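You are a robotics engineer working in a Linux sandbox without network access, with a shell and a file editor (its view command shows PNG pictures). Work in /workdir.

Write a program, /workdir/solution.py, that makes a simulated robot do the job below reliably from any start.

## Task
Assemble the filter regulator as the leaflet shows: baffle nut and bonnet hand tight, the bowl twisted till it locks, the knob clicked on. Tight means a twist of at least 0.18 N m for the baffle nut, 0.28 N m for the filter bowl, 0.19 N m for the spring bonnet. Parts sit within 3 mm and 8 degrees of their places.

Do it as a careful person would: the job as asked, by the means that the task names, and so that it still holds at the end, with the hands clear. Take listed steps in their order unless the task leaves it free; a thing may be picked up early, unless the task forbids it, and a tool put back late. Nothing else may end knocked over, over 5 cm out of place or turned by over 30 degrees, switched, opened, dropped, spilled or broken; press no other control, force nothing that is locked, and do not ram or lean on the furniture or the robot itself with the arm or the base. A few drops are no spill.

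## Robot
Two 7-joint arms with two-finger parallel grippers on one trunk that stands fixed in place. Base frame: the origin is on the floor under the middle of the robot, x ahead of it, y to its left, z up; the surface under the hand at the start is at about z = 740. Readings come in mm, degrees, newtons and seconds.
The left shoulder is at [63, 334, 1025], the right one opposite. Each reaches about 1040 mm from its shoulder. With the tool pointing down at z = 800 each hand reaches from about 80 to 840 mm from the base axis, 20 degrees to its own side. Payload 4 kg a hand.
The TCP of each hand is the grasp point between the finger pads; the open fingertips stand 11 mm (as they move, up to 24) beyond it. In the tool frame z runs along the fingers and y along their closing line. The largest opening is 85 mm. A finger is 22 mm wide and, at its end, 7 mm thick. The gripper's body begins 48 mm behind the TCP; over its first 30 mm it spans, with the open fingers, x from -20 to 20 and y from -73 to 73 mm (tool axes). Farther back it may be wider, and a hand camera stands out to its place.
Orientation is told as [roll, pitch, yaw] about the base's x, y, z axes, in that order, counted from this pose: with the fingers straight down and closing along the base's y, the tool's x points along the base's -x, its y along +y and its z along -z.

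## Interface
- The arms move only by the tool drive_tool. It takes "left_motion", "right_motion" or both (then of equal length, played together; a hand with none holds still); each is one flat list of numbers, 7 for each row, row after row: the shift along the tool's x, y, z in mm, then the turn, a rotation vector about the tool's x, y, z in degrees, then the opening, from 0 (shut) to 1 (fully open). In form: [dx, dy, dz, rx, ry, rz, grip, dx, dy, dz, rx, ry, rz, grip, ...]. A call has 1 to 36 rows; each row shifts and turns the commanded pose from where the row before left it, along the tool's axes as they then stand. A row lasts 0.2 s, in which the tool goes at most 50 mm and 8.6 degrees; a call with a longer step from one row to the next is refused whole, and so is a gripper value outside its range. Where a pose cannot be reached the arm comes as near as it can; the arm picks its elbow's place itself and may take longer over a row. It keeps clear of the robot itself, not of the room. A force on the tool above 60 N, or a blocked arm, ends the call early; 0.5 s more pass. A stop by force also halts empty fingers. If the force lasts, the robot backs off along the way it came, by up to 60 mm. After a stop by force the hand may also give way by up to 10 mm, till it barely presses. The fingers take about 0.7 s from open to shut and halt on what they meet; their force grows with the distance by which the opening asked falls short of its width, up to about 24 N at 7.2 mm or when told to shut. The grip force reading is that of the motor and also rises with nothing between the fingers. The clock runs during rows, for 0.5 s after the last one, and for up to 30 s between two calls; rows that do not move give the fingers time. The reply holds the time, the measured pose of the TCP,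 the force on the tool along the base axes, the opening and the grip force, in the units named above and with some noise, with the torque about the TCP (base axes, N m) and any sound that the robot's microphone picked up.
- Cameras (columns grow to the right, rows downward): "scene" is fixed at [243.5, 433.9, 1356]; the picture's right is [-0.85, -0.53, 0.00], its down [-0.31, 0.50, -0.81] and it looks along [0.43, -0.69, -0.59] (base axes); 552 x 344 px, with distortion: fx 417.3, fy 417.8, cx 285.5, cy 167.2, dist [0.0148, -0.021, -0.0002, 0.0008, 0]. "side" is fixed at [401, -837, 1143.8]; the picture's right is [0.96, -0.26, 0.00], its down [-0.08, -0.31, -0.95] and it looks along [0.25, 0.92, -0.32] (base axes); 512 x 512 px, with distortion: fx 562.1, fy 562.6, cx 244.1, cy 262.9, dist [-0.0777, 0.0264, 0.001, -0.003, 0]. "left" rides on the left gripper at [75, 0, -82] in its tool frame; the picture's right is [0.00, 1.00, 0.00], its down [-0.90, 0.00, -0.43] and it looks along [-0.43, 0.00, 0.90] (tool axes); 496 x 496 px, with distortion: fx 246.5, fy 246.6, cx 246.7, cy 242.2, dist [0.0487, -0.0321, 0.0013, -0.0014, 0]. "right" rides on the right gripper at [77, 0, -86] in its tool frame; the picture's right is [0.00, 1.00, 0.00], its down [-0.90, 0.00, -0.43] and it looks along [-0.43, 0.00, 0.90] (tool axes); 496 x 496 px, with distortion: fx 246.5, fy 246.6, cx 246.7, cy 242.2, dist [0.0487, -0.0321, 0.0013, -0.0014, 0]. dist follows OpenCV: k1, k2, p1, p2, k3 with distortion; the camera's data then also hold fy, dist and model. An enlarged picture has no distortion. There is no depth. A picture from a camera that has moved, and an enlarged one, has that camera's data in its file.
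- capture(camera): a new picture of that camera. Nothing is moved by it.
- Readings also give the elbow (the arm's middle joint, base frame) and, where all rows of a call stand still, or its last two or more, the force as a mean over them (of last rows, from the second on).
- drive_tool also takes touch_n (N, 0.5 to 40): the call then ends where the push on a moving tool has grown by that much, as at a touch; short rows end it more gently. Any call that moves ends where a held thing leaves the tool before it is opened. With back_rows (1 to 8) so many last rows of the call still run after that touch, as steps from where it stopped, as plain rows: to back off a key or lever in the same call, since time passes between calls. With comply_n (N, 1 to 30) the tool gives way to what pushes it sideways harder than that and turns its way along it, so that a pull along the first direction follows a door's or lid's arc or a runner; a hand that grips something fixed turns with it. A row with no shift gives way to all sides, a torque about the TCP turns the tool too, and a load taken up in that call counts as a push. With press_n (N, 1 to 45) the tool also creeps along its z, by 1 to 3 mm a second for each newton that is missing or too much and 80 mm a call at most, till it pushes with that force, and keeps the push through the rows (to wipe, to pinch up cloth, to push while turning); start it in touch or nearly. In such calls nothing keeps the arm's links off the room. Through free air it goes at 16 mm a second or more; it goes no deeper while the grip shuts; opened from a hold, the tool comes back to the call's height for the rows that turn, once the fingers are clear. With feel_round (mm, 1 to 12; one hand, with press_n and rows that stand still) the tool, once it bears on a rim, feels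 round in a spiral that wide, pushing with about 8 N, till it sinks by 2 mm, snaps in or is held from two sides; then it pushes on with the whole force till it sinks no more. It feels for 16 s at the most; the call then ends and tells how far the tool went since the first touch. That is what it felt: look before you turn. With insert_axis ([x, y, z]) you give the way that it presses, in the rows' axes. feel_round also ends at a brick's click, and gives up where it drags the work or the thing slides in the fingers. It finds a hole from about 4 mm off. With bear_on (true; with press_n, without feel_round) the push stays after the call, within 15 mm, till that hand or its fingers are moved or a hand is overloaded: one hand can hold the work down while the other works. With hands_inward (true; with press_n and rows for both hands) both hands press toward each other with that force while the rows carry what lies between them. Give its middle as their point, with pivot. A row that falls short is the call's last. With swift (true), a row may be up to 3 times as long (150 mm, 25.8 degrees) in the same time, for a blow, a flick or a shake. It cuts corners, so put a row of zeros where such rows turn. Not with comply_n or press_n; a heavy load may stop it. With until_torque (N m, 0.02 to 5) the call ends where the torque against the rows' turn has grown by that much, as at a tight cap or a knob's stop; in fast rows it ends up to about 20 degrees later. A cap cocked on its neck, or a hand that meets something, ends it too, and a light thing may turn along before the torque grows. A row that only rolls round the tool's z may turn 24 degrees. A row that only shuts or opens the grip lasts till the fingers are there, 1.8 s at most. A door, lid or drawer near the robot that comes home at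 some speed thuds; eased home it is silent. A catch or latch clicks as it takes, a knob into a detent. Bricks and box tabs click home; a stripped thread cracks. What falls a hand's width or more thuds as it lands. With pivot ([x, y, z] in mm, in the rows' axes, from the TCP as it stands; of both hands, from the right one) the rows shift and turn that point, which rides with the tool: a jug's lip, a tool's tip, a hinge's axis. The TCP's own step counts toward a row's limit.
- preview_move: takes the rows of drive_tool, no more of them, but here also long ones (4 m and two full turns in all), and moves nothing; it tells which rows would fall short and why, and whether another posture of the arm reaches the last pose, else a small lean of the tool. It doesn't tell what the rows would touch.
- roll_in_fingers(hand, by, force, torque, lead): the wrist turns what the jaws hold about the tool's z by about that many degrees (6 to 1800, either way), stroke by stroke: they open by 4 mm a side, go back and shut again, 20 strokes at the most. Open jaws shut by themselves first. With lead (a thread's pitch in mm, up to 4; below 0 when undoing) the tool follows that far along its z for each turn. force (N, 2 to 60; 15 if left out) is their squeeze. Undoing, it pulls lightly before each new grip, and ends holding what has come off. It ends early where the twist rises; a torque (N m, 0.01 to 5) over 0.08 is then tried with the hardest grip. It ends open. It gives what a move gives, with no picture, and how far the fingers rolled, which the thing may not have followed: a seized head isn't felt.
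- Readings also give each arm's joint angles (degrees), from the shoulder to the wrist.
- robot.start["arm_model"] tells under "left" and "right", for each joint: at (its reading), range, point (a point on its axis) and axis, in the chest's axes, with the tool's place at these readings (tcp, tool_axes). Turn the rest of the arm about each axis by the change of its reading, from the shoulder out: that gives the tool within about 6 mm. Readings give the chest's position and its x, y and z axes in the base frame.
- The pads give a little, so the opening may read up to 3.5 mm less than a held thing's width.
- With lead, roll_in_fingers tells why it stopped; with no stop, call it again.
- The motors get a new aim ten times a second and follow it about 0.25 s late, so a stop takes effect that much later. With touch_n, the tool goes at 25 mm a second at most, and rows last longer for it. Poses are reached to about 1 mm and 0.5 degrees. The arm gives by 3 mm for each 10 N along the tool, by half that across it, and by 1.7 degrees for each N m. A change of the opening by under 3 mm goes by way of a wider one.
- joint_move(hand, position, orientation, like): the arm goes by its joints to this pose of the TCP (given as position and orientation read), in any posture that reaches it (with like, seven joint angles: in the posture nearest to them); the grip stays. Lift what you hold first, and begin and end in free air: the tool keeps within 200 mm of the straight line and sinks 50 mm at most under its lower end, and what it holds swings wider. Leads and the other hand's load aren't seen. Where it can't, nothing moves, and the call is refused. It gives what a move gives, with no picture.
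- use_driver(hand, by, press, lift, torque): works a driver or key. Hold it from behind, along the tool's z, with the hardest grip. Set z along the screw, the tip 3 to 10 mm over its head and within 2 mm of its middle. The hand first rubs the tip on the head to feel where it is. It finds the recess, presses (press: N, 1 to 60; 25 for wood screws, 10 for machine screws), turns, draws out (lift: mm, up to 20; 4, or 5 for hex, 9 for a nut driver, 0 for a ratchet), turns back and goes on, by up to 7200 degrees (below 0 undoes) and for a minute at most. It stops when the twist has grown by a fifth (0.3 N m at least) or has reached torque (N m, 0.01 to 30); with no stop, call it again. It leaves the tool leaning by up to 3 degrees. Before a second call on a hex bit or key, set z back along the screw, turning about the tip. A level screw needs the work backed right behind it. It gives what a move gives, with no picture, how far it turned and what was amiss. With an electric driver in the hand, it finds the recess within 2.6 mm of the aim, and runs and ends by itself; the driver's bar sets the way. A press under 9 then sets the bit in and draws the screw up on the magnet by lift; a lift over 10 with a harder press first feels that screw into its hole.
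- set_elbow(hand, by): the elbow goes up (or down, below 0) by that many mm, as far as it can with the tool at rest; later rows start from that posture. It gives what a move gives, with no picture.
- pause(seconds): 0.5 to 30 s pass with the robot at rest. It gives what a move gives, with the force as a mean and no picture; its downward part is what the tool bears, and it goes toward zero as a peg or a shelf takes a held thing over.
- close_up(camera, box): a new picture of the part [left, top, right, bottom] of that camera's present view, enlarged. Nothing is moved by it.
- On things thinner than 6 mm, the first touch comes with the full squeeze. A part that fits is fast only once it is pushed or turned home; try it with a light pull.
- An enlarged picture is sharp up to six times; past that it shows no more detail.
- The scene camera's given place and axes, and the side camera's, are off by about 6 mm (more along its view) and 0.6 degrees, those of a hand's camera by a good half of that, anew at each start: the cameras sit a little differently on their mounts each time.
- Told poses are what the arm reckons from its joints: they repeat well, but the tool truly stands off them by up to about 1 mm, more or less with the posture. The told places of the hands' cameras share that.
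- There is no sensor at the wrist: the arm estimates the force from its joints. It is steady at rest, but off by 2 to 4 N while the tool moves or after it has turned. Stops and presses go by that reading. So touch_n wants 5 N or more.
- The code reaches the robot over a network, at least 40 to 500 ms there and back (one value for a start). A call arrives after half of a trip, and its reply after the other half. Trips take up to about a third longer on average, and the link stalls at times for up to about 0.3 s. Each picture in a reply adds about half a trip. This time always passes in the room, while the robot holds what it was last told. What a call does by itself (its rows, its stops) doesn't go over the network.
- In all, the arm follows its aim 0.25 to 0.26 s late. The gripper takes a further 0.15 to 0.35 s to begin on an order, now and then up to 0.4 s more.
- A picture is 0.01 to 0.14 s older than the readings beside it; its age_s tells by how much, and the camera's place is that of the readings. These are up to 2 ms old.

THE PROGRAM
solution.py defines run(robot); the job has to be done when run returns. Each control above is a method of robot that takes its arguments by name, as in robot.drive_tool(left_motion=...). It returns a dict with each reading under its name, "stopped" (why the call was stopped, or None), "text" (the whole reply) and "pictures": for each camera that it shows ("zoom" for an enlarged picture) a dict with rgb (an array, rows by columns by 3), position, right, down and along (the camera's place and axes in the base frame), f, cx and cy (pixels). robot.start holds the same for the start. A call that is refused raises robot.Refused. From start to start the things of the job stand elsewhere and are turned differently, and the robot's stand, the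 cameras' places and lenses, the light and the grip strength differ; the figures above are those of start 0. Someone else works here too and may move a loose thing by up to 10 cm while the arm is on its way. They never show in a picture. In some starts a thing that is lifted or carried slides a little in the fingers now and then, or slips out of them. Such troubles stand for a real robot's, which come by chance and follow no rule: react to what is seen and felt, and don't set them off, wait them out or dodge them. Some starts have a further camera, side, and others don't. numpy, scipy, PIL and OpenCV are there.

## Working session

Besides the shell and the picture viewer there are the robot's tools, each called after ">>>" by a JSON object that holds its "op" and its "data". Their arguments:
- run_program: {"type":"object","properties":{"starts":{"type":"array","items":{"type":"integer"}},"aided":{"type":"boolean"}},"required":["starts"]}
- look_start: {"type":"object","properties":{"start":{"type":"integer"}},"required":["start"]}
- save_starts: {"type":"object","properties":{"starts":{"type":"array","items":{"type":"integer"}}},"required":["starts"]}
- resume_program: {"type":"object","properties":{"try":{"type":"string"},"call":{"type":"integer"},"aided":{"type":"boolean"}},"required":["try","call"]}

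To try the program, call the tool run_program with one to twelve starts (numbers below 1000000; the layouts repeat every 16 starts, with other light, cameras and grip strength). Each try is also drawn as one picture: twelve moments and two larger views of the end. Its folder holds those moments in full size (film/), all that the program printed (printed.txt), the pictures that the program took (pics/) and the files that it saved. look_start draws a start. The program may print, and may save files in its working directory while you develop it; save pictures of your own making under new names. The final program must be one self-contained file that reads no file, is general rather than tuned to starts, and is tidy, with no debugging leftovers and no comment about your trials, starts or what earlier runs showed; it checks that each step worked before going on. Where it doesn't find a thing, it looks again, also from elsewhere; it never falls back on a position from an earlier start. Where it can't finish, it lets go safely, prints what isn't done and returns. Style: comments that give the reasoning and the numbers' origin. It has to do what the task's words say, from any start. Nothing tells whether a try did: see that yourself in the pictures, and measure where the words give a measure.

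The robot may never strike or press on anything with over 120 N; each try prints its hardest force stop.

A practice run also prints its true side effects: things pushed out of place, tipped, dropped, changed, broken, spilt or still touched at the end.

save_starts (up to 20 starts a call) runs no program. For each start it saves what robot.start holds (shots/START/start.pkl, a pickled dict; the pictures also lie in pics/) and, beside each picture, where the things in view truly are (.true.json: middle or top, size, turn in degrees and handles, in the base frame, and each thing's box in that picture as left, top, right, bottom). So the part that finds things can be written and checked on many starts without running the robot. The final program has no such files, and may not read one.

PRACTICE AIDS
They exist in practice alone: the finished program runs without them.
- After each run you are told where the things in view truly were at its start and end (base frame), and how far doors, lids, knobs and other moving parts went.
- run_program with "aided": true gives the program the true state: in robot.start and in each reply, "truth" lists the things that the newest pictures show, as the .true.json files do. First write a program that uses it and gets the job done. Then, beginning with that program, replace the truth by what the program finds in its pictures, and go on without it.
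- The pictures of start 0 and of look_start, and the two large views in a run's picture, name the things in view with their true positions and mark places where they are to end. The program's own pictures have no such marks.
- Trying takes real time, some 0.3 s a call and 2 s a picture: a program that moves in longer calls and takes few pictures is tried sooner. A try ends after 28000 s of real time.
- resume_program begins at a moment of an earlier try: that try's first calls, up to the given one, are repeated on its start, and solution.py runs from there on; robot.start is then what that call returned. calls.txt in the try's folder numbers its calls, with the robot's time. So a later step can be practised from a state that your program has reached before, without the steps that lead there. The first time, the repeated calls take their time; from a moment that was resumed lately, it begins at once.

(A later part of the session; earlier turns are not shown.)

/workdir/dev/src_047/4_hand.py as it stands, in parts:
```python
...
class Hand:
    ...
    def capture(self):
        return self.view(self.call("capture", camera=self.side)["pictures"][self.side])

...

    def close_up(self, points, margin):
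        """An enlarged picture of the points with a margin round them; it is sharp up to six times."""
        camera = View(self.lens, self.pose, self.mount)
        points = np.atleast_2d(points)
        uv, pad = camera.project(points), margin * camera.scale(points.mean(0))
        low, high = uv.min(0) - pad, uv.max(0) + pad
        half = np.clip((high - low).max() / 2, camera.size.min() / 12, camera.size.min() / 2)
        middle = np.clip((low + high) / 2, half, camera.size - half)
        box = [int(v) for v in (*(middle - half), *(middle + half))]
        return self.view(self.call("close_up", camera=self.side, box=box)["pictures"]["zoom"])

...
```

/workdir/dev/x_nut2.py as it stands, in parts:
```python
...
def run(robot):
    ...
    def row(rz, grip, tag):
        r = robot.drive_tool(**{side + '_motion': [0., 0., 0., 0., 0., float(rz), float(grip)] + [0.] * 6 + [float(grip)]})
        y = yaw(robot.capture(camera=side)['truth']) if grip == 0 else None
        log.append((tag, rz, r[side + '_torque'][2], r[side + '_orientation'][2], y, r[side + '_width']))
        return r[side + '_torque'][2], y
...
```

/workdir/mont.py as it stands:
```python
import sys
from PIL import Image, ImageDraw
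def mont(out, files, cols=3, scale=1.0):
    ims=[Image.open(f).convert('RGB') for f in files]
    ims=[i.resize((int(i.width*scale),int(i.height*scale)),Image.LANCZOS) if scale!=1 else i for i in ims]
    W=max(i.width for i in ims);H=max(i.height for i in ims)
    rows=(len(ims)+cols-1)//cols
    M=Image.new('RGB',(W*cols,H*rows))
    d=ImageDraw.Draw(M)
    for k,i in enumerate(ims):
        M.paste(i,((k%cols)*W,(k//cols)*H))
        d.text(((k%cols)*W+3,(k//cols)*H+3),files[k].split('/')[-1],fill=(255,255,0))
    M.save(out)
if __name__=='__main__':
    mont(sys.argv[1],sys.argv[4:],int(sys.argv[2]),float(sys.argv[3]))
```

>>> {"op": "run_program", "data": {"starts": [168,169,170,171,172,173,174,175,176,177,178,179], "aided": false}}

```text
start 168: the program ran to its end; ended at 1213 s after 532 calls; force stops 0; side effects: none; picture: runs/051_start168/film.png
truly, at the start (base frame, mm): regulator head middle [690.0, 90.0, 783.0], turned -162.0 degrees; swirl ring middle [749.0, 194.0, 746.0], turned -111.0 degrees; filter element middle [566.0, -33.0, 756.0], turned 8.0 degrees; valve poppet middle [555.0, 74.0, 749.0], turned 64.0 degrees; diaphragm middle [625.0, -25.0, 748.0], turned 177.0 degrees; range spring middle [552.0, 158.0, 756.0], turned -57.0 degrees; baffle nut middle [727.0, 253.0, 745.0], turned 94.0 degrees; filter bowl middle [632.0, 242.0, 781.0], turned -170.0 degrees; spring bonnet middle [589.0, -226.0, 765.0], turned 75.0 degrees; setting knob middle [727.0, -172.0, 751.0], turned 49.0 degrees; switching valve middle [595.0, -498.0, 773.0], turned -90.0 degrees; coil spring middle [588.0, 350.0, 747.0], turned 120.0 degrees; switching valve middle [683.0, -498.0, 773.0], turned -90.0 degrees; coil spring middle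 [592.0, 400.0, 747.0], turned 50.0 degrees; cylinder cap middle [664.0, 316.0, 744.0], turned -55.0 degrees; switching valve middle [595.0, -562.0, 773.0], turned -90.0 degrees
truly, at the end (base frame, mm): regulator head middle [610.0, 100.0, 783.0], turned -91.0 degrees; swirl ring middle [610.0, 140.0, 782.0], turned -107.0 degrees; filter element middle [610.0, 140.0, 801.0], turned 7.0 degrees; valve poppet middle [610.0, 60.0, 767.0], turned 112.0 degrees; diaphragm middle [610.0, 61.0, 784.0], turned 132.0 degrees; range spring middle [610.0, 61.0, 796.0], turned -37.0 degrees; baffle nut middle [611.0, 140.0, 822.0], turned 78.0 degrees; filter bowl middle [611.0, 140.0, 817.0], turned 100.0 degrees; spring bonnet middle [610.0, 60.0, 802.0], turned -105.0 degrees; setting knob middle [610.0, 60.0, 827.0], turned 49.0 degrees; coil spring middle [588.0, 450.0, 747.0], turned -20.0 degrees; coil spring middle [592.0, 400.0, 747.0], turned 50.0 degrees; switching valve middle [595.0, -498.0, 773.0], turned -90.0 degrees; coil spring middle [588.0, 350.0, 747.0], turned 120.0 degrees; coil spring middle [592.0, 500.0, 747.0], turned -90.0 degrees; switching valve middle [595.0, -562.0, 773.0], turned -90.0 degrees
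The baffle nut is tight: 0.35 N m measured, 0.18 asked.
The filter bowl is tight: 0.90 N m measured, 0.28 asked.
The spring bonnet is tight: 0.76 N m measured, 0.19 asked.
Looking again: the right hand fell short of its aim.
While backing off, the right hand fell short of its aim.
The filter regulator is assembled.

start 169: the program ran to its end; ended at 1121 s after 563 calls; force stops 0; side effects: none; picture: runs/051_start169/film.png
truly, at the start (base frame, mm): regulator head middle [729.0, -105.0, 783.0], turned -101.0 degrees; swirl ring middle [623.0, -152.0, 746.0], turned 37.0 degrees; filter element middle [574.0, -86.0, 756.0], turned 123.0 degrees; valve poppet middle [602.0, 106.0, 749.0], turned 146.0 degrees; diaphragm middle [548.0, -9.0, 748.0], turned 147.0 degrees; range spring middle [686.0, 55.0, 756.0], turned -129.0 degrees; baffle nut middle [550.0, 68.0, 745.0], turned 72.0 degrees; filter bowl middle [532.0, -186.0, 781.0], turned -19.0 degrees; spring bonnet middle [568.0, -323.0, 765.0], turned 96.0 degrees; setting knob middle [691.0, -279.0, 751.0], turned -131.0 degrees; coil spring middle [538.0, 250.0, 747.0], turned 120.0 degrees; cylinder cap middle [614.0, 216.0, 744.0], turned -55.0 degrees; coil spring middle [542.0, 300.0, 747.0], turned 50.0 degrees; cylinder cap middle [610.0, 288.0, 744.0], turned -90.0 degrees; cylinder cap middle [692.0, 216.0, 744.0], turned 15.0 degrees; coil spring middle [538.0, 350.0, 747.0], turned -20.0 degrees
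truly, at the end (base frame, mm): regulator head middle [650.0, -20.0, 783.0], turned 108.0 degrees; swirl ring middle [662.0, -58.0, 782.0], turned 34.0 degrees; filter element middle [662.0, -58.0, 801.0], turned 121.0 degrees; valve poppet middle [637.0, 18.0, 767.0], turned 121.0 degrees; diaphragm middle [637.0, 19.0, 784.0], turned 126.0 degrees; range spring middle [637.0, 19.0, 796.0], turned -159.0 degrees; baffle nut middle [662.0, -58.0, 822.0], turned 43.0 degrees; filter bowl middle [662.0, -58.0, 817.0], turned -110.0 degrees; spring bonnet middle [637.0, 18.0, 802.0], turned -84.0 degrees; setting knob middle [637.0, 18.0, 827.0], turned -131.0 degrees; coil spring middle [542.0, 400.0, 747.0], turned -90.0 degrees; thin piston middle [542.0, 460.0, 750.0], turned -90.0 degrees; coil spring middle [538.0, 350.0, 747.0], turned -20.0 degrees; coil spring middle [542.0, 300.0, 747.0], turned 50.0 degrees; switching valve middle [545.0, -598.0, 773.0], turned -90.0 degrees; coil spring middle [538.0, 250.0, 747.0], turned 120.0 degrees
Looking again: the range spring is not where it was.
The baffle nut is tight: 0.48 N m measured, 0.18 asked.
The filter bowl is tight: 0.57 N m measured, 0.28 asked.
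The spring bonnet is tight: 0.43 N m measured, 0.19 asked.
The filter regulator is assembled.

start 170: the program ran to its end; ended at 1049 s after 546 calls; force stops 0; side effects: none; picture: runs/051_start170/film.png
truly, at the start (base frame, mm): regulator head middle [729.0, 34.0, 783.0], turned -79.0 degrees; swirl ring middle [638.0, 288.0, 746.0], turned -13.0 degrees; filter element middle [572.0, 100.0, 756.0], turned -159.0 degrees; valve poppet middle [629.0, 131.0, 749.0], turned 124.0 degrees; diaphragm middle [615.0, -48.0, 748.0], turned -52.0 degrees; range spring middle [675.0, -211.0, 756.0], turned 24.0 degrees; baffle nut middle [511.0, 71.0, 745.0], turned 134.0 degrees; filter bowl middle [710.0, 231.0, 781.0], turned -75.0 degrees; spring bonnet middle [695.0, -145.0, 765.0], turned -90.0 degrees; setting knob middle [544.0, -75.0, 751.0], turned 63.0 degrees; coil spring middle [538.0, 400.0, 747.0], turned 120.0 degrees; cylinder cap middle [614.0, 366.0, 744.0], turned -55.0 degrees; coil spring middle [542.0, 450.0, 747.0], turned 50.0 degrees; switching valve middle [545.0, -448.0, 773.0], turned -90.0 degrees
truly, at the end (base frame, mm): regulator head middle [502.0, 61.0, 783.0], turned -90.0 degrees; swirl ring middle [502.0, 101.0, 782.0], turned -12.0 degrees; filter element middle [502.0, 101.0, 801.0], turned -159.0 degrees; valve poppet middle [502.0, 21.0, 767.0], turned -170.0 degrees; diaphragm middle [502.0, 22.0, 784.0], turned -91.0 degrees; range spring middle [502.0, 22.0, 796.0], turned -16.0 degrees; baffle nut middle [502.0, 101.0, 822.0], turned 84.0 degrees; filter bowl middle [502.0, 101.0, 817.0], turned -166.0 degrees; spring bonnet middle [502.0, 21.0, 802.0], turned 89.0 degrees; setting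 knob middle [502.0, 21.0, 827.0], turned 63.0 degrees; switching valve middle [545.0, -448.0, 773.0], turned -90.0 degrees; coil spring middle [538.0, 400.0, 747.0], turned 120.0 degrees; coil spring middle [542.0, 450.0, 747.0], turned 50.0 degrees; switching valve middle [545.0, -512.0, 773.0], turned -90.0 degrees; coil spring middle [538.0, 500.0, 747.0], turned -20.0 degrees; coil spring middle [542.0, 550.0, 747.0], turned -90.0 degrees
Looking again: the baffle nut is not where it was.
The baffle nut is tight: 0.56 N m measured, 0.18 asked.
The filter bowl is tight: 0.62 N m measured, 0.28 asked.
The spring bonnet is tight: 0.35 N m measured, 0.19 asked.
The filter regulator is assembled.

start 171: the program ran to its end; ended at 1446 s after 633 calls; force stops 0; side effects: none; picture: runs/051_start171/film.png
truly, at the start (base frame, mm): regulator head middle [707.0, 32.0, 783.0], turned -119.0 degrees; swirl ring middle [738.0, 179.0, 746.0], turned 73.0 degrees; filter element middle [567.0, 227.0, 756.0], turned -153.0 degrees; valve poppet middle [758.0, -109.0, 749.0], turned -143.0 degrees; diaphragm middle [558.0, 7.0, 748.0], turned -156.0 degrees; range spring middle [569.0, 75.0, 756.0], turned -155.0 degrees; baffle nut middle [655.0, 210.0, 745.0], turned 54.0 degrees; filter bowl middle [590.0, -157.0, 781.0], turned -58.0 degrees; spring bonnet middle [631.0, -246.0, 765.0], turned 130.0 degrees; setting knob middle [741.0, -164.0, 751.0], turned 77.0 degrees; coil spring middle [588.0, 350.0, 747.0], turned 120.0 degrees; cylinder cap middle [664.0, 316.0, 744.0], turned -55.0 degrees; coil spring middle [592.0, 400.0, 747.0], turned 50.0 degrees; cylinder cap middle [660.0, 388.0, 744.0], turned -90.0 degrees; coil spring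 middle [588.0, 450.0, 747.0], turned -20.0 degrees; cylinder cap middle [742.0, 316.0, 744.0], turned 15.0 degrees
truly, at the end (base frame, mm): regulator head middle [638.0, 41.0, 783.0], turned -81.0 degrees; swirl ring middle [632.0, 81.0, 782.0], turned 71.0 degrees; filter element middle [631.0, 80.0, 801.0], turned -153.0 degrees; valve poppet middle [645.0, 2.0, 767.0], turned -178.0 degrees; diaphragm middle [644.0, 1.0, 784.0], turned -107.0 degrees; range spring middle [644.0, 1.0, 796.0], turned -155.0 degrees; baffle nut middle [632.0, 80.0, 822.0], turned 7.0 degrees; filter bowl middle [632.0, 80.0, 817.0], turned -149.0 degrees; spring bonnet middle [645.0, 1.0, 802.0], turned -51.0 degrees; setting knob middle [645.0, 1.0, 827.0], turned 75.0 degrees; coil spring middle [588.0, 450.0, 747.0], turned -20.0 degrees; coil spring middle [592.0, 400.0, 747.0], turned 50.0 degrees; switching valve middle [595.0, -498.0, 773.0], turned -90.0 degrees; coil spring middle [588.0, 350.0, 747.0], turned 120.0 degrees; coil spring middle [592.0, 500.0, 747.0], turned -90.0 degrees; switching valve middle [595.0, -562.0, 773.0], turned -90.0 degrees
Looking again: the baffle nut slipped out of the fingers.
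Looking again: the baffle nut does not show in its place on the head.
The baffle nut is tight: 0.63 N m measured, 0.18 asked.
The filter bowl is tight: 0.70 N m measured, 0.28 asked.
The spring bonnet is tight: 0.43 N m measured, 0.19 asked.
The filter regulator is assembled.

start 172: the program ran to its end; ended at 1459 s after 602 calls; force stops 0; side effects: none; picture: runs/051_start172/film.png
truly, at the start (base frame, mm): regulator head middle [709.0, -74.0, 783.0], turned 5.0 degrees; swirl ring middle [581.0, 83.0, 746.0], turned 32.0 degrees; filter element middle [679.0, 165.0, 756.0], turned -172.0 degrees; valve poppet middle [654.0, 70.0, 749.0], turned -30.0 degrees; diaphragm middle [799.0, -163.0, 748.0], turned -94.0 degrees; range spring middle [632.0, -276.0, 756.0], turned -168.0 degrees; baffle nut middle [734.0, 188.0, 745.0], turned -145.0 degrees; filter bowl middle [546.0, -135.0, 781.0], turned 70.0 degrees; spring bonnet middle [693.0, -172.0, 765.0], turned -25.0 degrees; setting knob middle [737.0, 104.0, 751.0], turned -69.0 degrees; coil spring middle [588.0, 300.0, 747.0], turned 120.0 degrees; coil spring middle [592.0, 350.0, 747.0], turned 50.0 degrees; cylinder cap middle [664.0, 266.0, 744.0], turned -55.0 degrees; coil spring middle [588.0, 400.0, 747.0], turned -20.0 degrees
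truly, at the end (base frame, mm): regulator head middle [584.0, -43.0, 783.0], turned 115.0 degrees; swirl ring middle [600.0, -79.0, 782.0], turned -7.0 degrees; filter element middle [601.0, -79.0, 801.0], turned -177.0 degrees; valve poppet middle [567.0, -6.0, 767.0], turned -51.0 degrees; diaphragm middle [567.0, -6.0, 784.0], turned -64.0 degrees; range spring middle [567.0, -6.0, 796.0], turned -167.0 degrees; baffle nut middle [600.0, -79.0, 822.0], turned -169.0 degrees; filter bowl middle [600.0, -79.0, 817.0], turned -19.0 degrees; spring bonnet middle [567.0, -6.0, 802.0], turned 155.0 degrees; setting knob middle [567.0, -6.0, 827.0], turned -69.0 degrees; coil spring middle [588.0, 400.0, 747.0], turned -20.0 degrees; coil spring middle [592.0, 450.0, 747.0], turned -90.0 degrees; coil spring middle [592.0, 350.0, 747.0], turned 50.0 degrees; thin piston middle [592.0, 510.0, 750.0], turned -90.0 degrees; switching valve middle [595.0, -548.0, 773.0], turned -90.0 degrees; coil spring middle [588.0, 300.0, 747.0], turned 120.0 degrees
The baffle nut is tight: 0.33 N m measured, 0.18 asked.
The filter bowl is tight: 0.56 N m measured, 0.28 asked.
Looking again: the range spring does not go on.
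The spring bonnet is tight: 0.53 N m measured, 0.19 asked.
The filter regulator is assembled.

start 173: the program ran to its end; ended at 1137 s after 579 calls; force stops 0; side effects: none; picture: runs/051_start173/film.png
truly, at the start (base frame, mm): regulator head middle [719.0, -16.0, 783.0], turned 9.0 degrees; swirl ring middle [714.0, 93.0, 746.0], turned 122.0 degrees; filter element middle [699.0, 299.0, 756.0], turned -54.0 degrees; valve poppet middle [558.0, 281.0, 749.0], turned 153.0 degrees; diaphragm middle [582.0, -125.0, 748.0], turned -82.0 degrees; range spring middle [599.0, 72.0, 756.0], turned 162.0 degrees; baffle nut middle [685.0, 237.0, 745.0], turned 70.0 degrees; filter bowl middle [764.0, 190.0, 781.0], turned -52.0 degrees; spring bonnet middle [755.0, -162.0, 765.0], turned 164.0 degrees; setting knob middle [602.0, 124.0, 751.0], turned -12.0 degrees; coil spring middle [588.0, 400.0, 747.0], turned 120.0 degrees; cylinder cap middle [664.0, 366.0, 744.0], turned -55.0 degrees; coil spring middle [592.0, 450.0, 747.0], turned 50.0 degrees; switching valve middle [595.0, -448.0, 773.0], turned -90.0 degrees; cylinder cap middle [660.0, 438.0, 744.0], turned -90.0 degrees; cylinder cap middle [742.0, 366.0, 744.0], turned 15.0 degrees
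truly, at the end (base frame, mm): regulator head middle [634.0, -11.0, 783.0], turned -110.0 degrees; swirl ring middle [647.0, 26.0, 782.0], turned 121.0 degrees; filter element middle [647.0, 25.0, 801.0], turned -54.0 degrees; valve poppet middle [621.0, -49.0, 767.0], turned 152.0 degrees; diaphragm middle [620.0, -49.0, 784.0], turned -62.0 degrees; range spring middle [620.0, -50.0, 796.0], turned -178.0 degrees; baffle nut middle [647.0, 26.0, 822.0], turned 35.0 degrees; filter bowl middle [647.0, 26.0, 817.0], turned -142.0 degrees; spring bonnet middle [620.0, -49.0, 802.0], turned -17.0 degrees; setting knob middle [620.0, -49.0, 827.0], turned -12.0 degrees; switching valve middle [595.0, -448.0, 773.0], turned -90.0 degrees; coil spring middle [588.0, 400.0, 747.0], turned 120.0 degrees; coil spring middle [592.0, 450.0, 747.0], turned 50.0 degrees; switching valve middle [595.0, -512.0, 773.0], turned -90.0 degrees; coil spring middle [588.0, 500.0, 747.0], turned -20.0 degrees; coil spring middle [592.0, 550.0, 747.0], turned -90.0 degrees
The baffle nut is tight: 0.43 N m measured, 0.18 asked.
The filter bowl is tight: 0.55 N m measured, 0.28 asked.
The spring bonnet is tight: 0.56 N m measured, 0.19 asked.
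The filter regulator is assembled.

start 174: the program ran to its end; ended at 1127 s after 555 calls; force stops 0; side effects: none; picture: runs/051_start174/film.png
truly, at the start (base frame, mm): regulator head middle [680.0, 19.0, 783.0], turned -91.0 degrees; swirl ring middle [521.0, 95.0, 746.0], turned 40.0 degrees; filter element middle [602.0, 58.0, 756.0], turned 108.0 degrees; valve poppet middle [659.0, -141.0, 749.0], turned -152.0 degrees; diaphragm middle [539.0, -238.0, 748.0], turned -13.0 degrees; range spring middle [506.0, 3.0, 756.0], turned -117.0 degrees; baffle nut middle [582.0, -57.0, 745.0], turned 165.0 degrees; filter bowl middle [599.0, 118.0, 781.0], turned 88.0 degrees; spring bonnet middle [687.0, -219.0, 765.0], turned -176.0 degrees; setting knob middle [518.0, -97.0, 751.0], turned 98.0 degrees; switching valve middle [545.0, -498.0, 773.0], turned -90.0 degrees; coil spring middle [538.0, 350.0, 747.0], turned 120.0 degrees; cylinder cap middle [614.0, 316.0, 744.0], turned -55.0 degrees; switching valve middle [633.0, -498.0, 773.0], turned -90.0 degrees; coil spring middle [542.0, 400.0, 747.0], turned 50.0 degrees; switching valve middle [545.0, -562.0, 773.0], turned -90.0 degrees
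truly, at the end (base frame, mm): regulator head middle [672.0, 10.0, 783.0], turned -100.0 degrees; swirl ring middle [679.0, 49.0, 782.0], turned 33.0 degrees; filter element middle [679.0, 49.0, 801.0], turned 28.0 degrees; valve poppet middle [666.0, -30.0, 767.0], turned -117.0 degrees; diaphragm middle [666.0, -29.0, 784.0], turned -64.0 degrees; range spring middle [666.0, -29.0, 796.0], turned -168.0 degrees; baffle nut middle [679.0, 49.0, 822.0], turned 138.0 degrees; filter bowl middle [679.0, 49.0, 817.0], turned -2.0 degrees; spring bonnet middle [666.0, -29.0, 802.0], turned 3.0 degrees; setting knob middle [666.0, -29.0, 827.0], turned 98.0 degrees; coil spring middle [538.0, 450.0, 747.0], turned -20.0 degrees; coil spring middle [542.0, 400.0, 747.0], turned 50.0 degrees; switching valve middle [545.0, -498.0, 773.0], turned -90.0 degrees; coil spring middle [538.0, 350.0, 747.0], turned 120.0 degrees; coil spring middle [542.0, 500.0, 747.0], turned -90.0 degrees; switching valve middle [545.0, -562.0, 773.0], turned -90.0 degrees
The baffle nut is tight: 0.48 N m measured, 0.18 asked.
The filter bowl is tight: 0.64 N m measured, 0.28 asked.
Looking again: the valve poppet is not where it was.
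The spring bonnet is tight: 0.32 N m measured, 0.19 asked.
The filter regulator is assembled.

start 175: the program ran to its end; ended at 1292 s after 530 calls; force stops 0; side effects: none; picture: runs/051_start175/film.png
truly, at the start (base frame, mm): regulator head middle [723.0, -138.0, 783.0], turned -89.0 degrees; swirl ring middle [606.0, -287.0, 746.0], turned -4.0 degrees; filter element middle [594.0, 141.0, 756.0], turned -117.0 degrees; valve poppet middle [628.0, -161.0, 749.0], turned -74.0 degrees; diaphragm middle [596.0, -225.0, 748.0], turned -103.0 degrees; range spring middle [652.0, -7.0, 756.0], turned 75.0 degrees; baffle nut middle [584.0, 53.0, 745.0], turned 96.0 degrees; filter bowl middle [655.0, 67.0, 781.0], turned 34.0 degrees; spring bonnet middle [720.0, -304.0, 765.0], turned 11.0 degrees; setting knob middle [786.0, -88.0, 751.0], turned -88.0 degrees; coil spring middle [588.0, 250.0, 747.0], turned 120.0 degrees; cylinder cap middle [664.0, 216.0, 744.0], turned -55.0 degrees; coil spring middle [592.0, 300.0, 747.0], turned 50.0 degrees; cylinder cap middle [660.0, 288.0, 744.0], turned -90.0 degrees; cylinder cap middle [742.0, 216.0, 744.0], turned 15.0 degrees; coil spring middle [588.0, 350.0, 747.0], turned -20.0 degrees
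truly, at the end (base frame, mm): regulator head middle [550.0, -82.0, 783.0], turned -90.0 degrees; swirl ring middle [550.0, -42.0, 782.0], turned 1.0 degrees; filter element middle [549.0, -42.0, 801.0], turned -117.0 degrees; valve poppet middle [549.0, -122.0, 767.0], turned -112.0 degrees; diaphragm middle [550.0, -122.0, 784.0], turned -142.0 degrees; range spring middle [550.0, -122.0, 796.0], turned 46.0 degrees; baffle nut middle [550.0, -42.0, 822.0], turned 65.0 degrees; filter bowl middle [550.0, -42.0, 817.0], turned -56.0 degrees; spring bonnet middle [550.0, -122.0, 802.0], turned -169.0 degrees; setting knob middle [550.0, -122.0, 827.0], turned -89.0 degrees; coil spring middle [592.0, 400.0, 747.0], turned -90.0 degrees; thin piston middle [592.0, 460.0, 750.0], turned -90.0 degrees; coil spring middle [588.0, 350.0, 747.0], turned -20.0 degrees; coil spring middle [592.0, 300.0, 747.0], turned 50.0 degrees; coil spring middle [588.0, 250.0, 747.0], turned 120.0 degrees; switching valve middle [595.0, -598.0, 773.0], turned -90.0 degrees
The baffle nut is tight: 0.49 N m measured, 0.18 asked.
The filter bowl is tight: 0.85 N m measured, 0.28 asked.
The spring bonnet is tight: 0.39 N m measured, 0.19 asked.
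The filter regulator is assembled.

start 176: the program ran to its end; ended at 1432 s after 666 calls; force stops 0; side effects: none; picture: runs/051_start176/film.png
truly, at the start (base frame, mm): regulator head middle [708.0, -194.0, 783.0], turned 72.0 degrees; swirl ring middle [558.0, -44.0, 746.0], turned -140.0 degrees; filter element middle [725.0, 16.0, 756.0], turned -125.0 degrees; valve poppet middle [644.0, -79.0, 749.0], turned 94.0 degrees; diaphragm middle [602.0, -181.0, 748.0], turned -178.0 degrees; range spring middle [502.0, -199.0, 756.0], turned -37.0 degrees; baffle nut middle [603.0, 73.0, 745.0], turned -170.0 degrees; filter bowl middle [518.0, 106.0, 781.0], turned -92.0 degrees; spring bonnet middle [713.0, -334.0, 765.0], turned -100.0 degrees; setting knob middle [589.0, -251.0, 751.0], turned 164.0 degrees; coil spring middle [538.0, 250.0, 747.0], turned 120.0 degrees; cylinder cap middle [614.0, 216.0, 744.0], turned -55.0 degrees; coil spring middle [542.0, 300.0, 747.0], turned 50.0 degrees; cylinder cap middle [610.0, 288.0, 744.0], turned -90.0 degrees; switching valve middle [545.0, -598.0, 773.0], turned -90.0 degrees; coil spring middle [538.0, 350.0, 747.0], turned -20.0 degrees
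truly, at the end (base frame, mm): regulator head middle [650.0, -50.0, 783.0], turned 99.0 degrees; swirl ring middle [657.0, -90.0, 782.0], turned -145.0 degrees; filter element middle [657.0, -89.0, 801.0], turned -3.0 degrees; valve poppet middle [644.0, -11.0, 767.0], turned 77.0 degrees; diaphragm middle [644.0, -10.0, 784.0], turned 152.0 degrees; range spring middle [644.0, -11.0, 796.0], turned -67.0 degrees; baffle nut middle [657.0, -89.0, 822.0], turned 161.0 degrees; filter bowl middle [657.0, -89.0, 817.0], turned 178.0 degrees; spring bonnet middle [644.0, -10.0, 802.0], turned 80.0 degrees; setting knob middle [644.0, -10.0, 827.0], turned 164.0 degrees; coil spring middle [542.0, 400.0, 747.0], turned -90.0 degrees; thin piston middle [542.0, 460.0, 750.0], turned -90.0 degrees; coil spring middle [538.0, 350.0, 747.0], turned -20.0 degrees; coil spring middle [542.0, 300.0, 747.0], turned 50.0 degrees; switching valve middle [545.0, -598.0, 773.0], turned -90.0 degrees; coil spring middle [538.0, 250.0, 747.0], turned 120.0 degrees
Looking again: the filter element slipped out of the fingers.
Looking again: the filter element does not show in its place on the head.
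The baffle nut is tight: 0.43 N m measured, 0.18 asked.
The filter bowl is tight: 0.61 N m measured, 0.28 asked.
The spring bonnet is tight: 0.31 N m measured, 0.19 asked.
The filter regulator is assembled.

start 177: the program ran to its end; ended at 1042 s after 516 calls; force stops 0; side effects: none; picture: runs/051_start177/film.png
truly, at the start (base frame, mm): regulator head middle [657.0, 36.0, 783.0], turned -21.0 degrees; swirl ring middle [504.0, -64.0, 746.0], turned 33.0 degrees; filter element middle [701.0, 228.0, 756.0], turned -69.0 degrees; valve poppet middle [611.0, -50.0, 749.0], turned 146.0 degrees; diaphragm middle [725.0, -212.0, 748.0], turned 7.0 degrees; range spring middle [614.0, -88.0, 756.0], turned -46.0 degrees; baffle nut middle [516.0, 47.0, 745.0], turned -130.0 degrees; filter bowl middle [562.0, 235.0, 781.0], turned 126.0 degrees; spring bonnet middle [712.0, -86.0, 765.0], turned 149.0 degrees; setting knob middle [636.0, -247.0, 751.0], turned 136.0 degrees; coil spring middle [538.0, 350.0, 747.0], turned 120.0 degrees; cylinder cap middle [614.0, 316.0, 744.0], turned -55.0 degrees; coil spring middle [542.0, 400.0, 747.0], turned 50.0 degrees; cylinder cap middle [610.0, 388.0, 744.0], turned -90.0 degrees; coil spring middle [538.0, 450.0, 747.0], turned -20.0 degrees
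truly, at the end (base frame, mm): regulator head middle [610.0, 81.0, 783.0], turned -110.0 degrees; swirl ring middle [624.0, 118.0, 782.0], turned 38.0 degrees; filter element middle [624.0, 118.0, 801.0], turned -69.0 degrees; valve poppet middle [597.0, 43.0, 767.0], turned -165.0 degrees; diaphragm middle [597.0, 43.0, 784.0], turned 28.0 degrees; range spring middle [597.0, 44.0, 796.0], turned -34.0 degrees; baffle nut middle [624.0, 118.0, 822.0], turned -150.0 degrees; filter bowl middle [624.0, 118.0, 817.0], turned 36.0 degrees; spring bonnet middle [597.0, 43.0, 802.0], turned -31.0 degrees; setting knob middle [597.0, 43.0, 827.0], turned 136.0 degrees; coil spring middle [538.0, 450.0, 747.0], turned -20.0 degrees; coil spring middle [542.0, 400.0, 747.0], turned 50.0 degrees; switching valve middle [545.0, -498.0, 773.0], turned -90.0 degrees; coil spring middle [538.0, 350.0, 747.0], turned 120.0 degrees; coil spring middle [542.0, 500.0, 747.0], turned -90.0 degrees; switching valve middle [545.0, -562.0, 773.0], turned -90.0 degrees
The baffle nut is tight: 0.41 N m measured, 0.18 asked.
The filter bowl is tight: 0.59 N m measured, 0.28 asked.
The spring bonnet is tight: 0.70 N m measured, 0.19 asked.
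The filter regulator is assembled.

start 178: the program ran to its end; ended at 1598 s after 729 calls; force stops 0; side effects: none; picture: runs/051_start178/film.png
truly, at the start (base frame, mm): regulator head middle [606.0, 1.0, 783.0], turned -37.0 degrees; swirl ring middle [531.0, 192.0, 746.0], turned 70.0 degrees; filter element middle [522.0, 127.0, 756.0], turned -79.0 degrees; valve poppet middle [754.0, 155.0, 749.0], turned -89.0 degrees; diaphragm middle [753.0, -152.0, 748.0], turned 104.0 degrees; range spring middle [701.0, -134.0, 756.0], turned 104.0 degrees; baffle nut middle [647.0, 141.0, 745.0], turned -123.0 degrees; filter bowl middle [617.0, 222.0, 781.0], turned 172.0 degrees; spring bonnet middle [630.0, -196.0, 765.0], turned -52.0 degrees; setting knob middle [757.0, 62.0, 751.0], turned -133.0 degrees; switching valve middle [545.0, -448.0, 773.0], turned -90.0 degrees; switching valve middle [633.0, -448.0, 773.0], turned -90.0 degrees; switching valve middle [545.0, -512.0, 773.0], turned -90.0 degrees; coil spring middle [538.0, 400.0, 747.0], turned 120.0 degrees; cylinder cap middle [614.0, 366.0, 744.0], turned -55.0 degrees; switching valve middle [633.0, -512.0, 773.0], turned -90.0 degrees
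truly, at the end (base frame, mm): regulator head middle [554.0, -1.0, 783.0], turned -90.0 degrees; swirl ring middle [553.0, 39.0, 782.0], turned 74.0 degrees; filter element middle [554.0, 39.0, 801.0], turned 2.0 degrees; valve poppet middle [554.0, -40.0, 767.0], turned -45.0 degrees; diaphragm middle [554.0, -40.0, 784.0], turned 104.0 degrees; range spring middle [554.0, -40.0, 796.0], turned 64.0 degrees; baffle nut middle [553.0, 39.0, 822.0], turned -132.0 degrees; filter bowl middle [553.0, 39.0, 817.0], turned 82.0 degrees; spring bonnet middle [554.0, -41.0, 802.0], turned 126.0 degrees; setting knob middle [554.0, -41.0, 827.0], turned -133.0 degrees; switching valve middle [545.0, -448.0, 773.0], turned -90.0 degrees; coil spring middle [538.0, 400.0, 747.0], turned 120.0 degrees; coil spring middle [542.0, 450.0, 747.0], turned 50.0 degrees; switching valve middle [545.0, -512.0, 773.0], turned -90.0 degrees; coil spring middle [538.0, 500.0, 747.0], turned -20.0 degrees; cylinder cap middle [610.0, 438.0, 744.0], turned -90.0 degrees
Looking again: the filter element slipped out of the fingers.
Looking again: the filter element does not show in its place on the head.
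The baffle nut is tight: 0.40 N m measured, 0.18 asked.
The filter bowl is tight: 0.65 N m measured, 0.28 asked.
Looking again: the diaphragm is not where it was.
Looking again: the spring bonnet slipped out of the fingers.
Looking again: the spring bonnet does not show in its place on the head.
The spring bonnet is tight: 0.50 N m measured, 0.19 asked.
The filter regulator is assembled.

start 179: the program ran to its end; ended at 1125 s after 572 calls; force stops 0; side effects: none; picture: runs/051_start179/film.png
truly, at the start (base frame, mm): regulator head middle [687.0, -7.0, 783.0], turned -64.0 degrees; swirl ring middle [579.0, 71.0, 746.0], turned 40.0 degrees; filter element middle [586.0, -47.0, 756.0], turned 31.0 degrees; valve poppet middle [527.0, -79.0, 749.0], turned -175.0 degrees; diaphragm middle [668.0, 130.0, 748.0], turned 103.0 degrees; range spring middle [779.0, -262.0, 756.0], turned 159.0 degrees; baffle nut middle [792.0, -104.0, 745.0], turned -121.0 degrees; filter bowl middle [650.0, 246.0, 781.0], turned 172.0 degrees; spring bonnet middle [568.0, -178.0, 765.0], turned -63.0 degrees; setting knob middle [654.0, -228.0, 751.0], turned -111.0 degrees; switching valve middle [595.0, -498.0, 773.0], turned -90.0 degrees; switching valve middle [683.0, -498.0, 773.0], turned -90.0 degrees; switching valve middle [595.0, -562.0, 773.0], turned -90.0 degrees; coil spring middle [588.0, 350.0, 747.0], turned 120.0 degrees; cylinder cap middle [664.0, 316.0, 744.0], turned -55.0 degrees; switching valve middle [683.0, -562.0, 773.0], turned -90.0 degrees
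truly, at the end (base frame, mm): regulator head middle [661.0, -8.0, 783.0], turned -89.0 degrees; swirl ring middle [661.0, 32.0, 782.0], turned 37.0 degrees; filter element middle [661.0, 32.0, 801.0], turned 31.0 degrees; valve poppet middle [662.0, -48.0, 767.0], turned 137.0 degrees; diaphragm middle [661.0, -48.0, 784.0], turned 43.0 degrees; range spring middle [662.0, -48.0, 796.0], turned 120.0 degrees; baffle nut middle [661.0, 32.0, 822.0], turned -144.0 degrees; filter bowl middle [661.0, 32.0, 817.0], turned 82.0 degrees; spring bonnet middle [662.0, -48.0, 802.0], turned 117.0 degrees; setting knob middle [662.0, -48.0, 827.0], turned -111.0 degrees; coil spring middle [588.0, 450.0, 747.0], turned -20.0 degrees; coil spring middle [592.0, 400.0, 747.0], turned 50.0 degrees; switching valve middle [595.0, -498.0, 773.0], turned -90.0 degrees; coil spring middle [588.0, 350.0, 747.0], turned 120.0 degrees; coil spring middle [592.0, 500.0, 747.0], turned -90.0 degrees; switching valve middle [595.0, -562.0, 773.0], turned -90.0 degrees
The baffle nut is tight: 0.42 N m measured, 0.18 asked.
The filter bowl is tight: 0.68 N m measured, 0.28 asked.
The spring bonnet is tight: 0.43 N m measured, 0.19 asked.
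The filter regulator is assembled.
```

```bash
cd /workdir && tail -62 runs/051_start168/calls.txt | tr '\n' ';'; echo; ls runs/051_start168/pics | grep png | tail -24 | tr '\n' ' '; echo; ls runs/051_start168/film; echo; awk '$2>780 && $2<1150' runs/051_start172/calls.txt | sed 's/drive_tool/d/; s/close_up/z/; s/ s / /' | tr '\n' ';'
```

```text
471 1085.9 s drive_tool;472 1087.1 s drive_tool;473 1088.4 s drive_tool;474 1089.8 s drive_tool;475 1091.1 s drive_tool;476 1093.5 s drive_tool;477 1094.7 s drive_tool;478 1096.0 s drive_tool;479 1097.2 s drive_tool;480 1098.5 s drive_tool;481 1099.7 s drive_tool;482 1101.0 s drive_tool;483 1102.6 s drive_tool;484 1104.3 s drive_tool;485 1105.9 s drive_tool;486 1107.8 s drive_tool;487 1115.2 s drive_tool;488 1115.6 s close_up;489 1118.3 s drive_tool;490 1120.1 s drive_tool;491 1122.2 s drive_tool;492 1124.4 s drive_tool;493 1127.9 s drive_tool;494 1132.5 s drive_tool;495 1132.9 s capture;496 1133.4 s capture;497 1133.9 s close_up;498 1134.5 s close_up;499 1140.1 s drive_tool;500 1143.0 s drive_tool;501 1148.0 s drive_tool;502 1148.3 s close_up;503 1149.9 s drive_tool;504 1152.4 s drive_tool;505 1154.0 s drive_tool;506 1155.5 s drive_tool;507 1161.0 s drive_tool;508 1161.4 s close_up;509 1163.4 s drive_tool;510 1164.7 s drive_tool;511 1165.9 s drive_tool;512 1168.9 s drive_tool;513 1171.3 s drive_tool;514 1173.2 s drive_tool;515 1174.8 s drive_tool;516 1176.7 s drive_tool;517 1178.0 s drive_tool;518 1181.4 s drive_tool;519 1184.4 s drive_tool;520 1184.8 s capture;521 1185.3 s capture;522 1185.9 s close_up;523 1191.4 s drive_tool;524 1193.7 s drive_tool;525 1195.5 s drive_tool;526 1195.9 s close_up;527 1199.0 s drive_tool;528 1204.0 s drive_tool;529 1205.3 s drive_tool;530 1206.8 s drive_tool;531 1211.2 s drive_tool;532 1212.9 s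 drive_tool;
452_zoom.png 453_zoom.png 454_zoom.png 458_zoom.png 465_zoom.png 468_zoom.png 476_zoom.png 479_left.png 480_right.png 481_zoom.png 482_zoom.png 486_zoom.png 493_zoom.png 539_zoom.png 546_left.png 547_right.png 548_zoom.png 549_zoom.png 553_zoom.png 560_zoom.png 572_left.png 573_right.png 574_zoom.png 578_zoom.png 
00_0s.png
01_37s.png
02_61s.png
03_111s.png
04_169s.png
05_216s.png
06_302s.png
07_443s.png
08_670s.png
09_920s.png
10_1038s.png
11_1213s.png

324 782.1 d;325 782.6 z;326 784.6 d;327 786.1 d;328 786.5 z;329 788.5 d;330 789.9 d;331 791.2 d;332 793.5 d;333 795.3 d;334 797.1 d;335 799.0 d;336 799.5 z;337 803.0 d;338 806.2 d;339 806.7 capture;340 807.4 capture;341 808.1 z;342 808.8 z;343 809.5 z;344 810.4 z;345 811.0 z;346 816.4 d;347 819.9 d;348 825.3 d;349 825.7 z;350 827.4 d;351 829.6 d;352 831.4 d;353 833.0 d;354 836.1 d;355 838.7 d;356 840.5 d;357 842.0 d;358 845.0 d;359 848.1 d;360 848.5 capture;361 849.3 capture;362 850.0 z;363 850.8 z;364 851.5 z;365 852.4 z;366 854.8 z;367 858.4 d;368 862.1 d;369 867.5 d;370 867.9 z;371 869.6 d;372 871.8 d;373 874.3 d;374 875.8 d;375 882.6 d;376 883.0 z;377 885.2 d;378 886.5 d;379 887.9 d;380 891.2 d;381 893.0 d;382 894.8 d;383 896.7 d;384 897.2 z;385 900.9 d;386 904.0 d;387 904.4 capture;388 905.1 capture;389 905.8 z;390 906.6 z;391 907.3 z;392 908.1 z;393 913.7 d;394 916.9 d;395 921.6 d;396 922.1 z;397 923.8 d;398 926.3 d;399 928.3 d;400 929.9 d;401 936.4 d;402 936.9 z;403 939.0 d;404 940.4 d;405 941.8 d;406 945.4 d;407 947.1 d;408 964.2 d;409 966.0 d;410 967.6 d;411 969.5 d;412 970.0 z;413 972.0 d;414 973.4 d;415 974.8 d;416 978.1 d;417 979.6 d;418 996.9 d;419 998.7 d;420 1000.4 d;421 1002.3 d;422 1004.5 d;423 1007.2 d;424 1010.4 d;425 1010.8 capture;426 1011.5 capture;427 1012.2 z;428 1013.0 z;429 1013.8 z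;430 1019.3 d;431 1023.0 d;432 1025.4 d;433 1027.2 d;434 1028.7 d;435 1031.5 d;436 1034.6 d;437 1035.1 capture;438 1035.8 capture;439 1036.5 z;440 1037.3 z;441 1038.0 z;442 1040.4 z;443 1044.0 d;444 1047.8 d;445 1052.6 d;446 1053.2 z;447 1054.9 d;448 1057.5 d;449 1059.3 d;450 1060.8 d;451 1066.3 d;452 1066.8 z;453 1068.9 d;454 1070.2 d;455 1071.6 d;456 1075.3 d;457 1077.3 d;458 1079.3 d;459 1081.0 d;460 1081.4 z;461 1085.3 d;462 1088.5 d;463 1088.9 capture;464 1089.6 capture;465 1090.2 z;466 1091.0 z;467 1091.8 z;468 1097.2 d;469 1100.1 d;470 1104.2 d;471 1104.8 z;472 1106.5 d;473 1109.6 d;474 1111.3 d;475 1112.9 d;476 1118.3 d;477 1118.7 z;478 1121.0 d;479 1123.2 d;480 1123.6 z;481 1126.0 d;482 1127.3 d;483 1128.7 d;484 1131.4 d;485 1133.3 d;486 1135.5 d;487 1137.2 d;488 1137.6 z;489 1141.5 d;490 1144.6 d;491 1145.0 capture;492 1145.7 capture;493 1146.4 z;494 1147.2 z;
```

View /workdir/runs/051_start168/film.png

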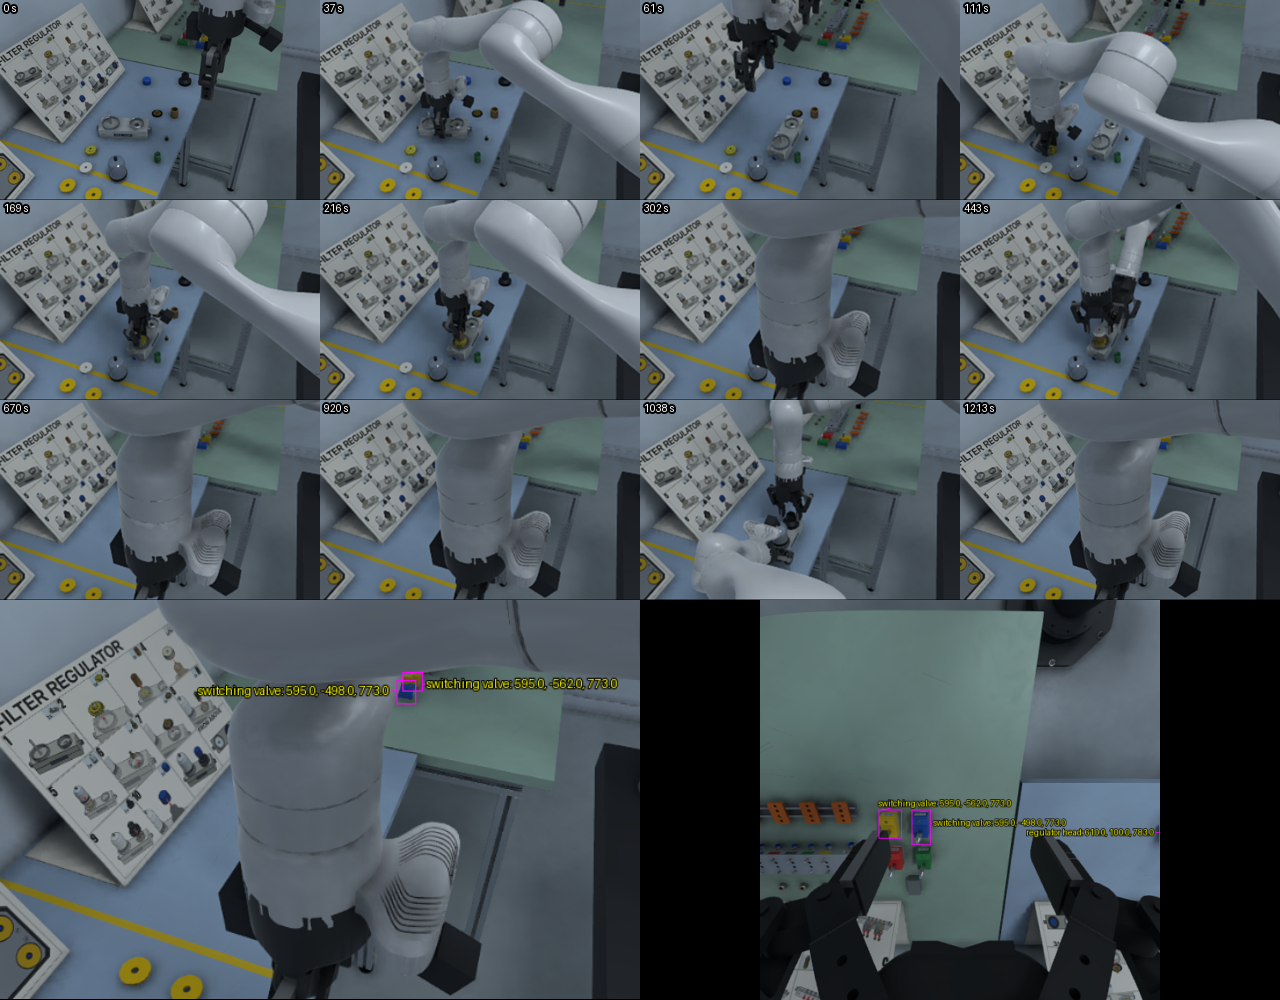

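```bash
cd /workdir && python3 - <<'E'
import json,glob,os
for r,lo,hi in(('051_start168',1140,1215),('051_start172',915,1090)):
    fs=sorted(f for f in glob.glob(f'runs/{r}/pics/*_zoom.png'))
    calls=[l.split() for l in open(f'runs/{r}/calls.txt') if 'close_up' in l]
    print(r,len(fs),len(calls),[(c[0],os.path.basename(f)) for c,f in zip(calls,fs) if lo<float(c[1])<hi])
E
```

```text
051_start168 140 140 [('502', '553_zoom.png'), ('508', '560_zoom.png'), ('522', '574_zoom.png'), ('526', '578_zoom.png')]
051_start172 147 147 [('396', '446_zoom.png'), ('402', '453_zoom.png'), ('412', '463_zoom.png'), ('427', '479_zoom.png'), ('428', '480_zoom.png'), ('429', '481_zoom.png'), ('439', '492_zoom.png'), ('440', '493_zoom.png'), ('441', '494_zoom.png'), ('442', '495_zoom.png'), ('446', '499_zoom.png'), ('452', '505_zoom.png'), ('460', '513_zoom.png')]
```

```bash
cd /workdir && A=runs/051_start168/pics; B=runs/051_start172/pics; python3 mont.py dev/ev.png 4 0.64 $A/560_zoom.png $A/578_zoom.png $B/446_zoom.png $B/453_zoom.png $B/463_zoom.png $B/499_zoom.png $B/505_zoom.png $B/513_zoom.png
cat > dev/x_print.py <<'E'
def run(robot):
    for k, v in robot.start.items():
        if k.startswith('right_') or k in ('stopped', 'heard', 'time_s'):
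            print(k, v)
E
cp dev/x_print.py solution.py
```

```text
(no output)
```

View /workdir/dev/ev.png

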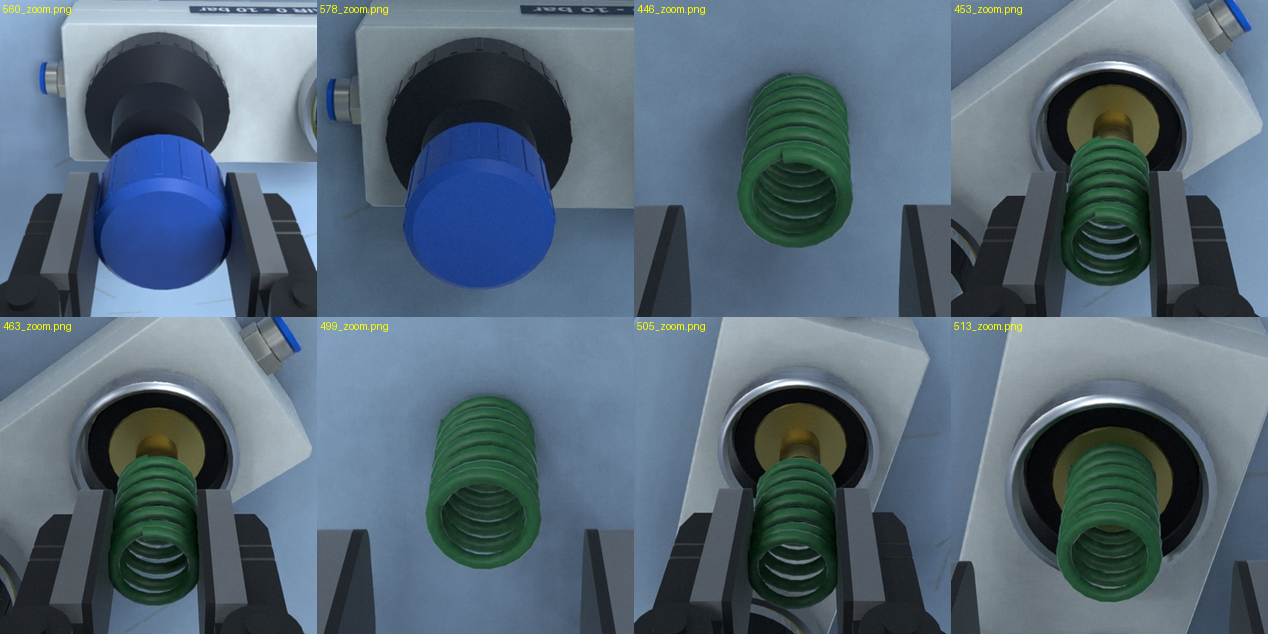

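```bash
cd /workdir && cat > solution.py <<'E'
def run(robot):
    for k, v in robot.start.items():
        if k[:5] in ('left_', 'right') and k.split('_')[-1] in ('position', 'orientation', 'force', 'width') or k in ('stopped', 'heard', 'time_s'):
            print(k, v)
    side = min(('left', 'right'), key=lambda s: robot.start[s + '_position'][2])
    for t in robot.capture(camera=side)['truth']:
        if t['name'] in ('range spring', 'diaphragm', 'setting knob', 'spring bonnet'):
            print(t['name'], t['centre'], t['foot_top_z'], t['tilt'])
E
```

```text
(no output)
```

>>> {"op": "resume_program", "data": {"try": "051_start172", "call": 407, "aided": true}}

```text
start 172: the program ran to its end; ended at 948 s after 1 calls; force stops 0; side effects: fr spring is still touched; picture: runs/052_start172/film.png
truly, at the start (base frame, mm): regulator head middle [709.0, -74.0, 783.0], turned 5.0 degrees; swirl ring middle [581.0, 83.0, 746.0], turned 32.0 degrees; filter element middle [679.0, 165.0, 756.0], turned -172.0 degrees; valve poppet middle [654.0, 70.0, 749.0], turned -30.0 degrees; diaphragm middle [799.0, -163.0, 748.0], turned -94.0 degrees; range spring middle [632.0, -276.0, 756.0], turned -168.0 degrees; baffle nut middle [734.0, 188.0, 745.0], turned -145.0 degrees; filter bowl middle [546.0, -135.0, 781.0], turned 70.0 degrees; spring bonnet middle [693.0, -172.0, 765.0], turned -25.0 degrees; setting knob middle [737.0, 104.0, 751.0], turned -69.0 degrees; coil spring middle [588.0, 300.0, 747.0], turned 120.0 degrees; coil spring middle [592.0, 350.0, 747.0], turned 50.0 degrees; cylinder cap middle [664.0, 266.0, 744.0], turned -55.0 degrees; coil spring middle [588.0, 400.0, 747.0], turned -20.0 degrees
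truly, at the end (base frame, mm): regulator head middle [582.0, -45.0, 783.0], turned 116.0 degrees; swirl ring middle [599.0, -81.0, 782.0], turned -5.0 degrees; filter element middle [600.0, -80.0, 801.0], turned -175.0 degrees; valve poppet middle [564.0, -9.0, 767.0], turned -49.0 degrees; diaphragm middle [564.0, -8.0, 784.0], turned -112.0 degrees; range spring middle [565.0, -8.0, 796.0], turned -177.0 degrees; baffle nut middle [599.0, -80.0, 822.0], turned -167.0 degrees; filter bowl middle [599.0, -80.0, 817.0], turned -17.0 degrees; spring bonnet middle [693.0, -172.0, 765.0], turned -25.0 degrees; setting knob middle [737.0, 104.0, 751.0], turned -69.0 degrees; cylinder cap middle [664.0, 266.0, 744.0], turned -55.0 degrees; coil spring middle [588.0, 400.0, 747.0], turned -20.0 degrees; coil spring middle [592.0, 450.0, 747.0], turned -90.0 degrees; coil spring middle [588.0, 300.0, 747.0], turned 120.0 degrees; coil spring middle [592.0, 350.0, 747.0], turned 50.0 degrees; thin piston middle [592.0, 510.0, 750.0], turned -90.0 degrees
stopped None
time_s 947.1
left_position [440.2, 420.4, 1020.2]
left_orientation [-0.1, 0.1, 0.1]
left_wrist_force [-0.3, 0.3, 1.3]
left_width 85.0
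left_grip_force 0.2
right_position [564.7, -7.3, 820.3]
right_orientation [0.0, 0.0, -9.8]
right_wrist_force [-0.8, -0.6, 3.4]
right_width 18.7
right_grip_force 23.3
diaphragm [564.0, -8.0, 784.0] [776.0, 793.0] 0
range spring [564.0, -8.0, 796.0] [780.0, 812.0] 0
spring bonnet [693.0, -172.0, 765.0] [740.0, 791.0] 0
setting knob [737.0, 104.0, 751.0] [740.0, 762.0] 0
```

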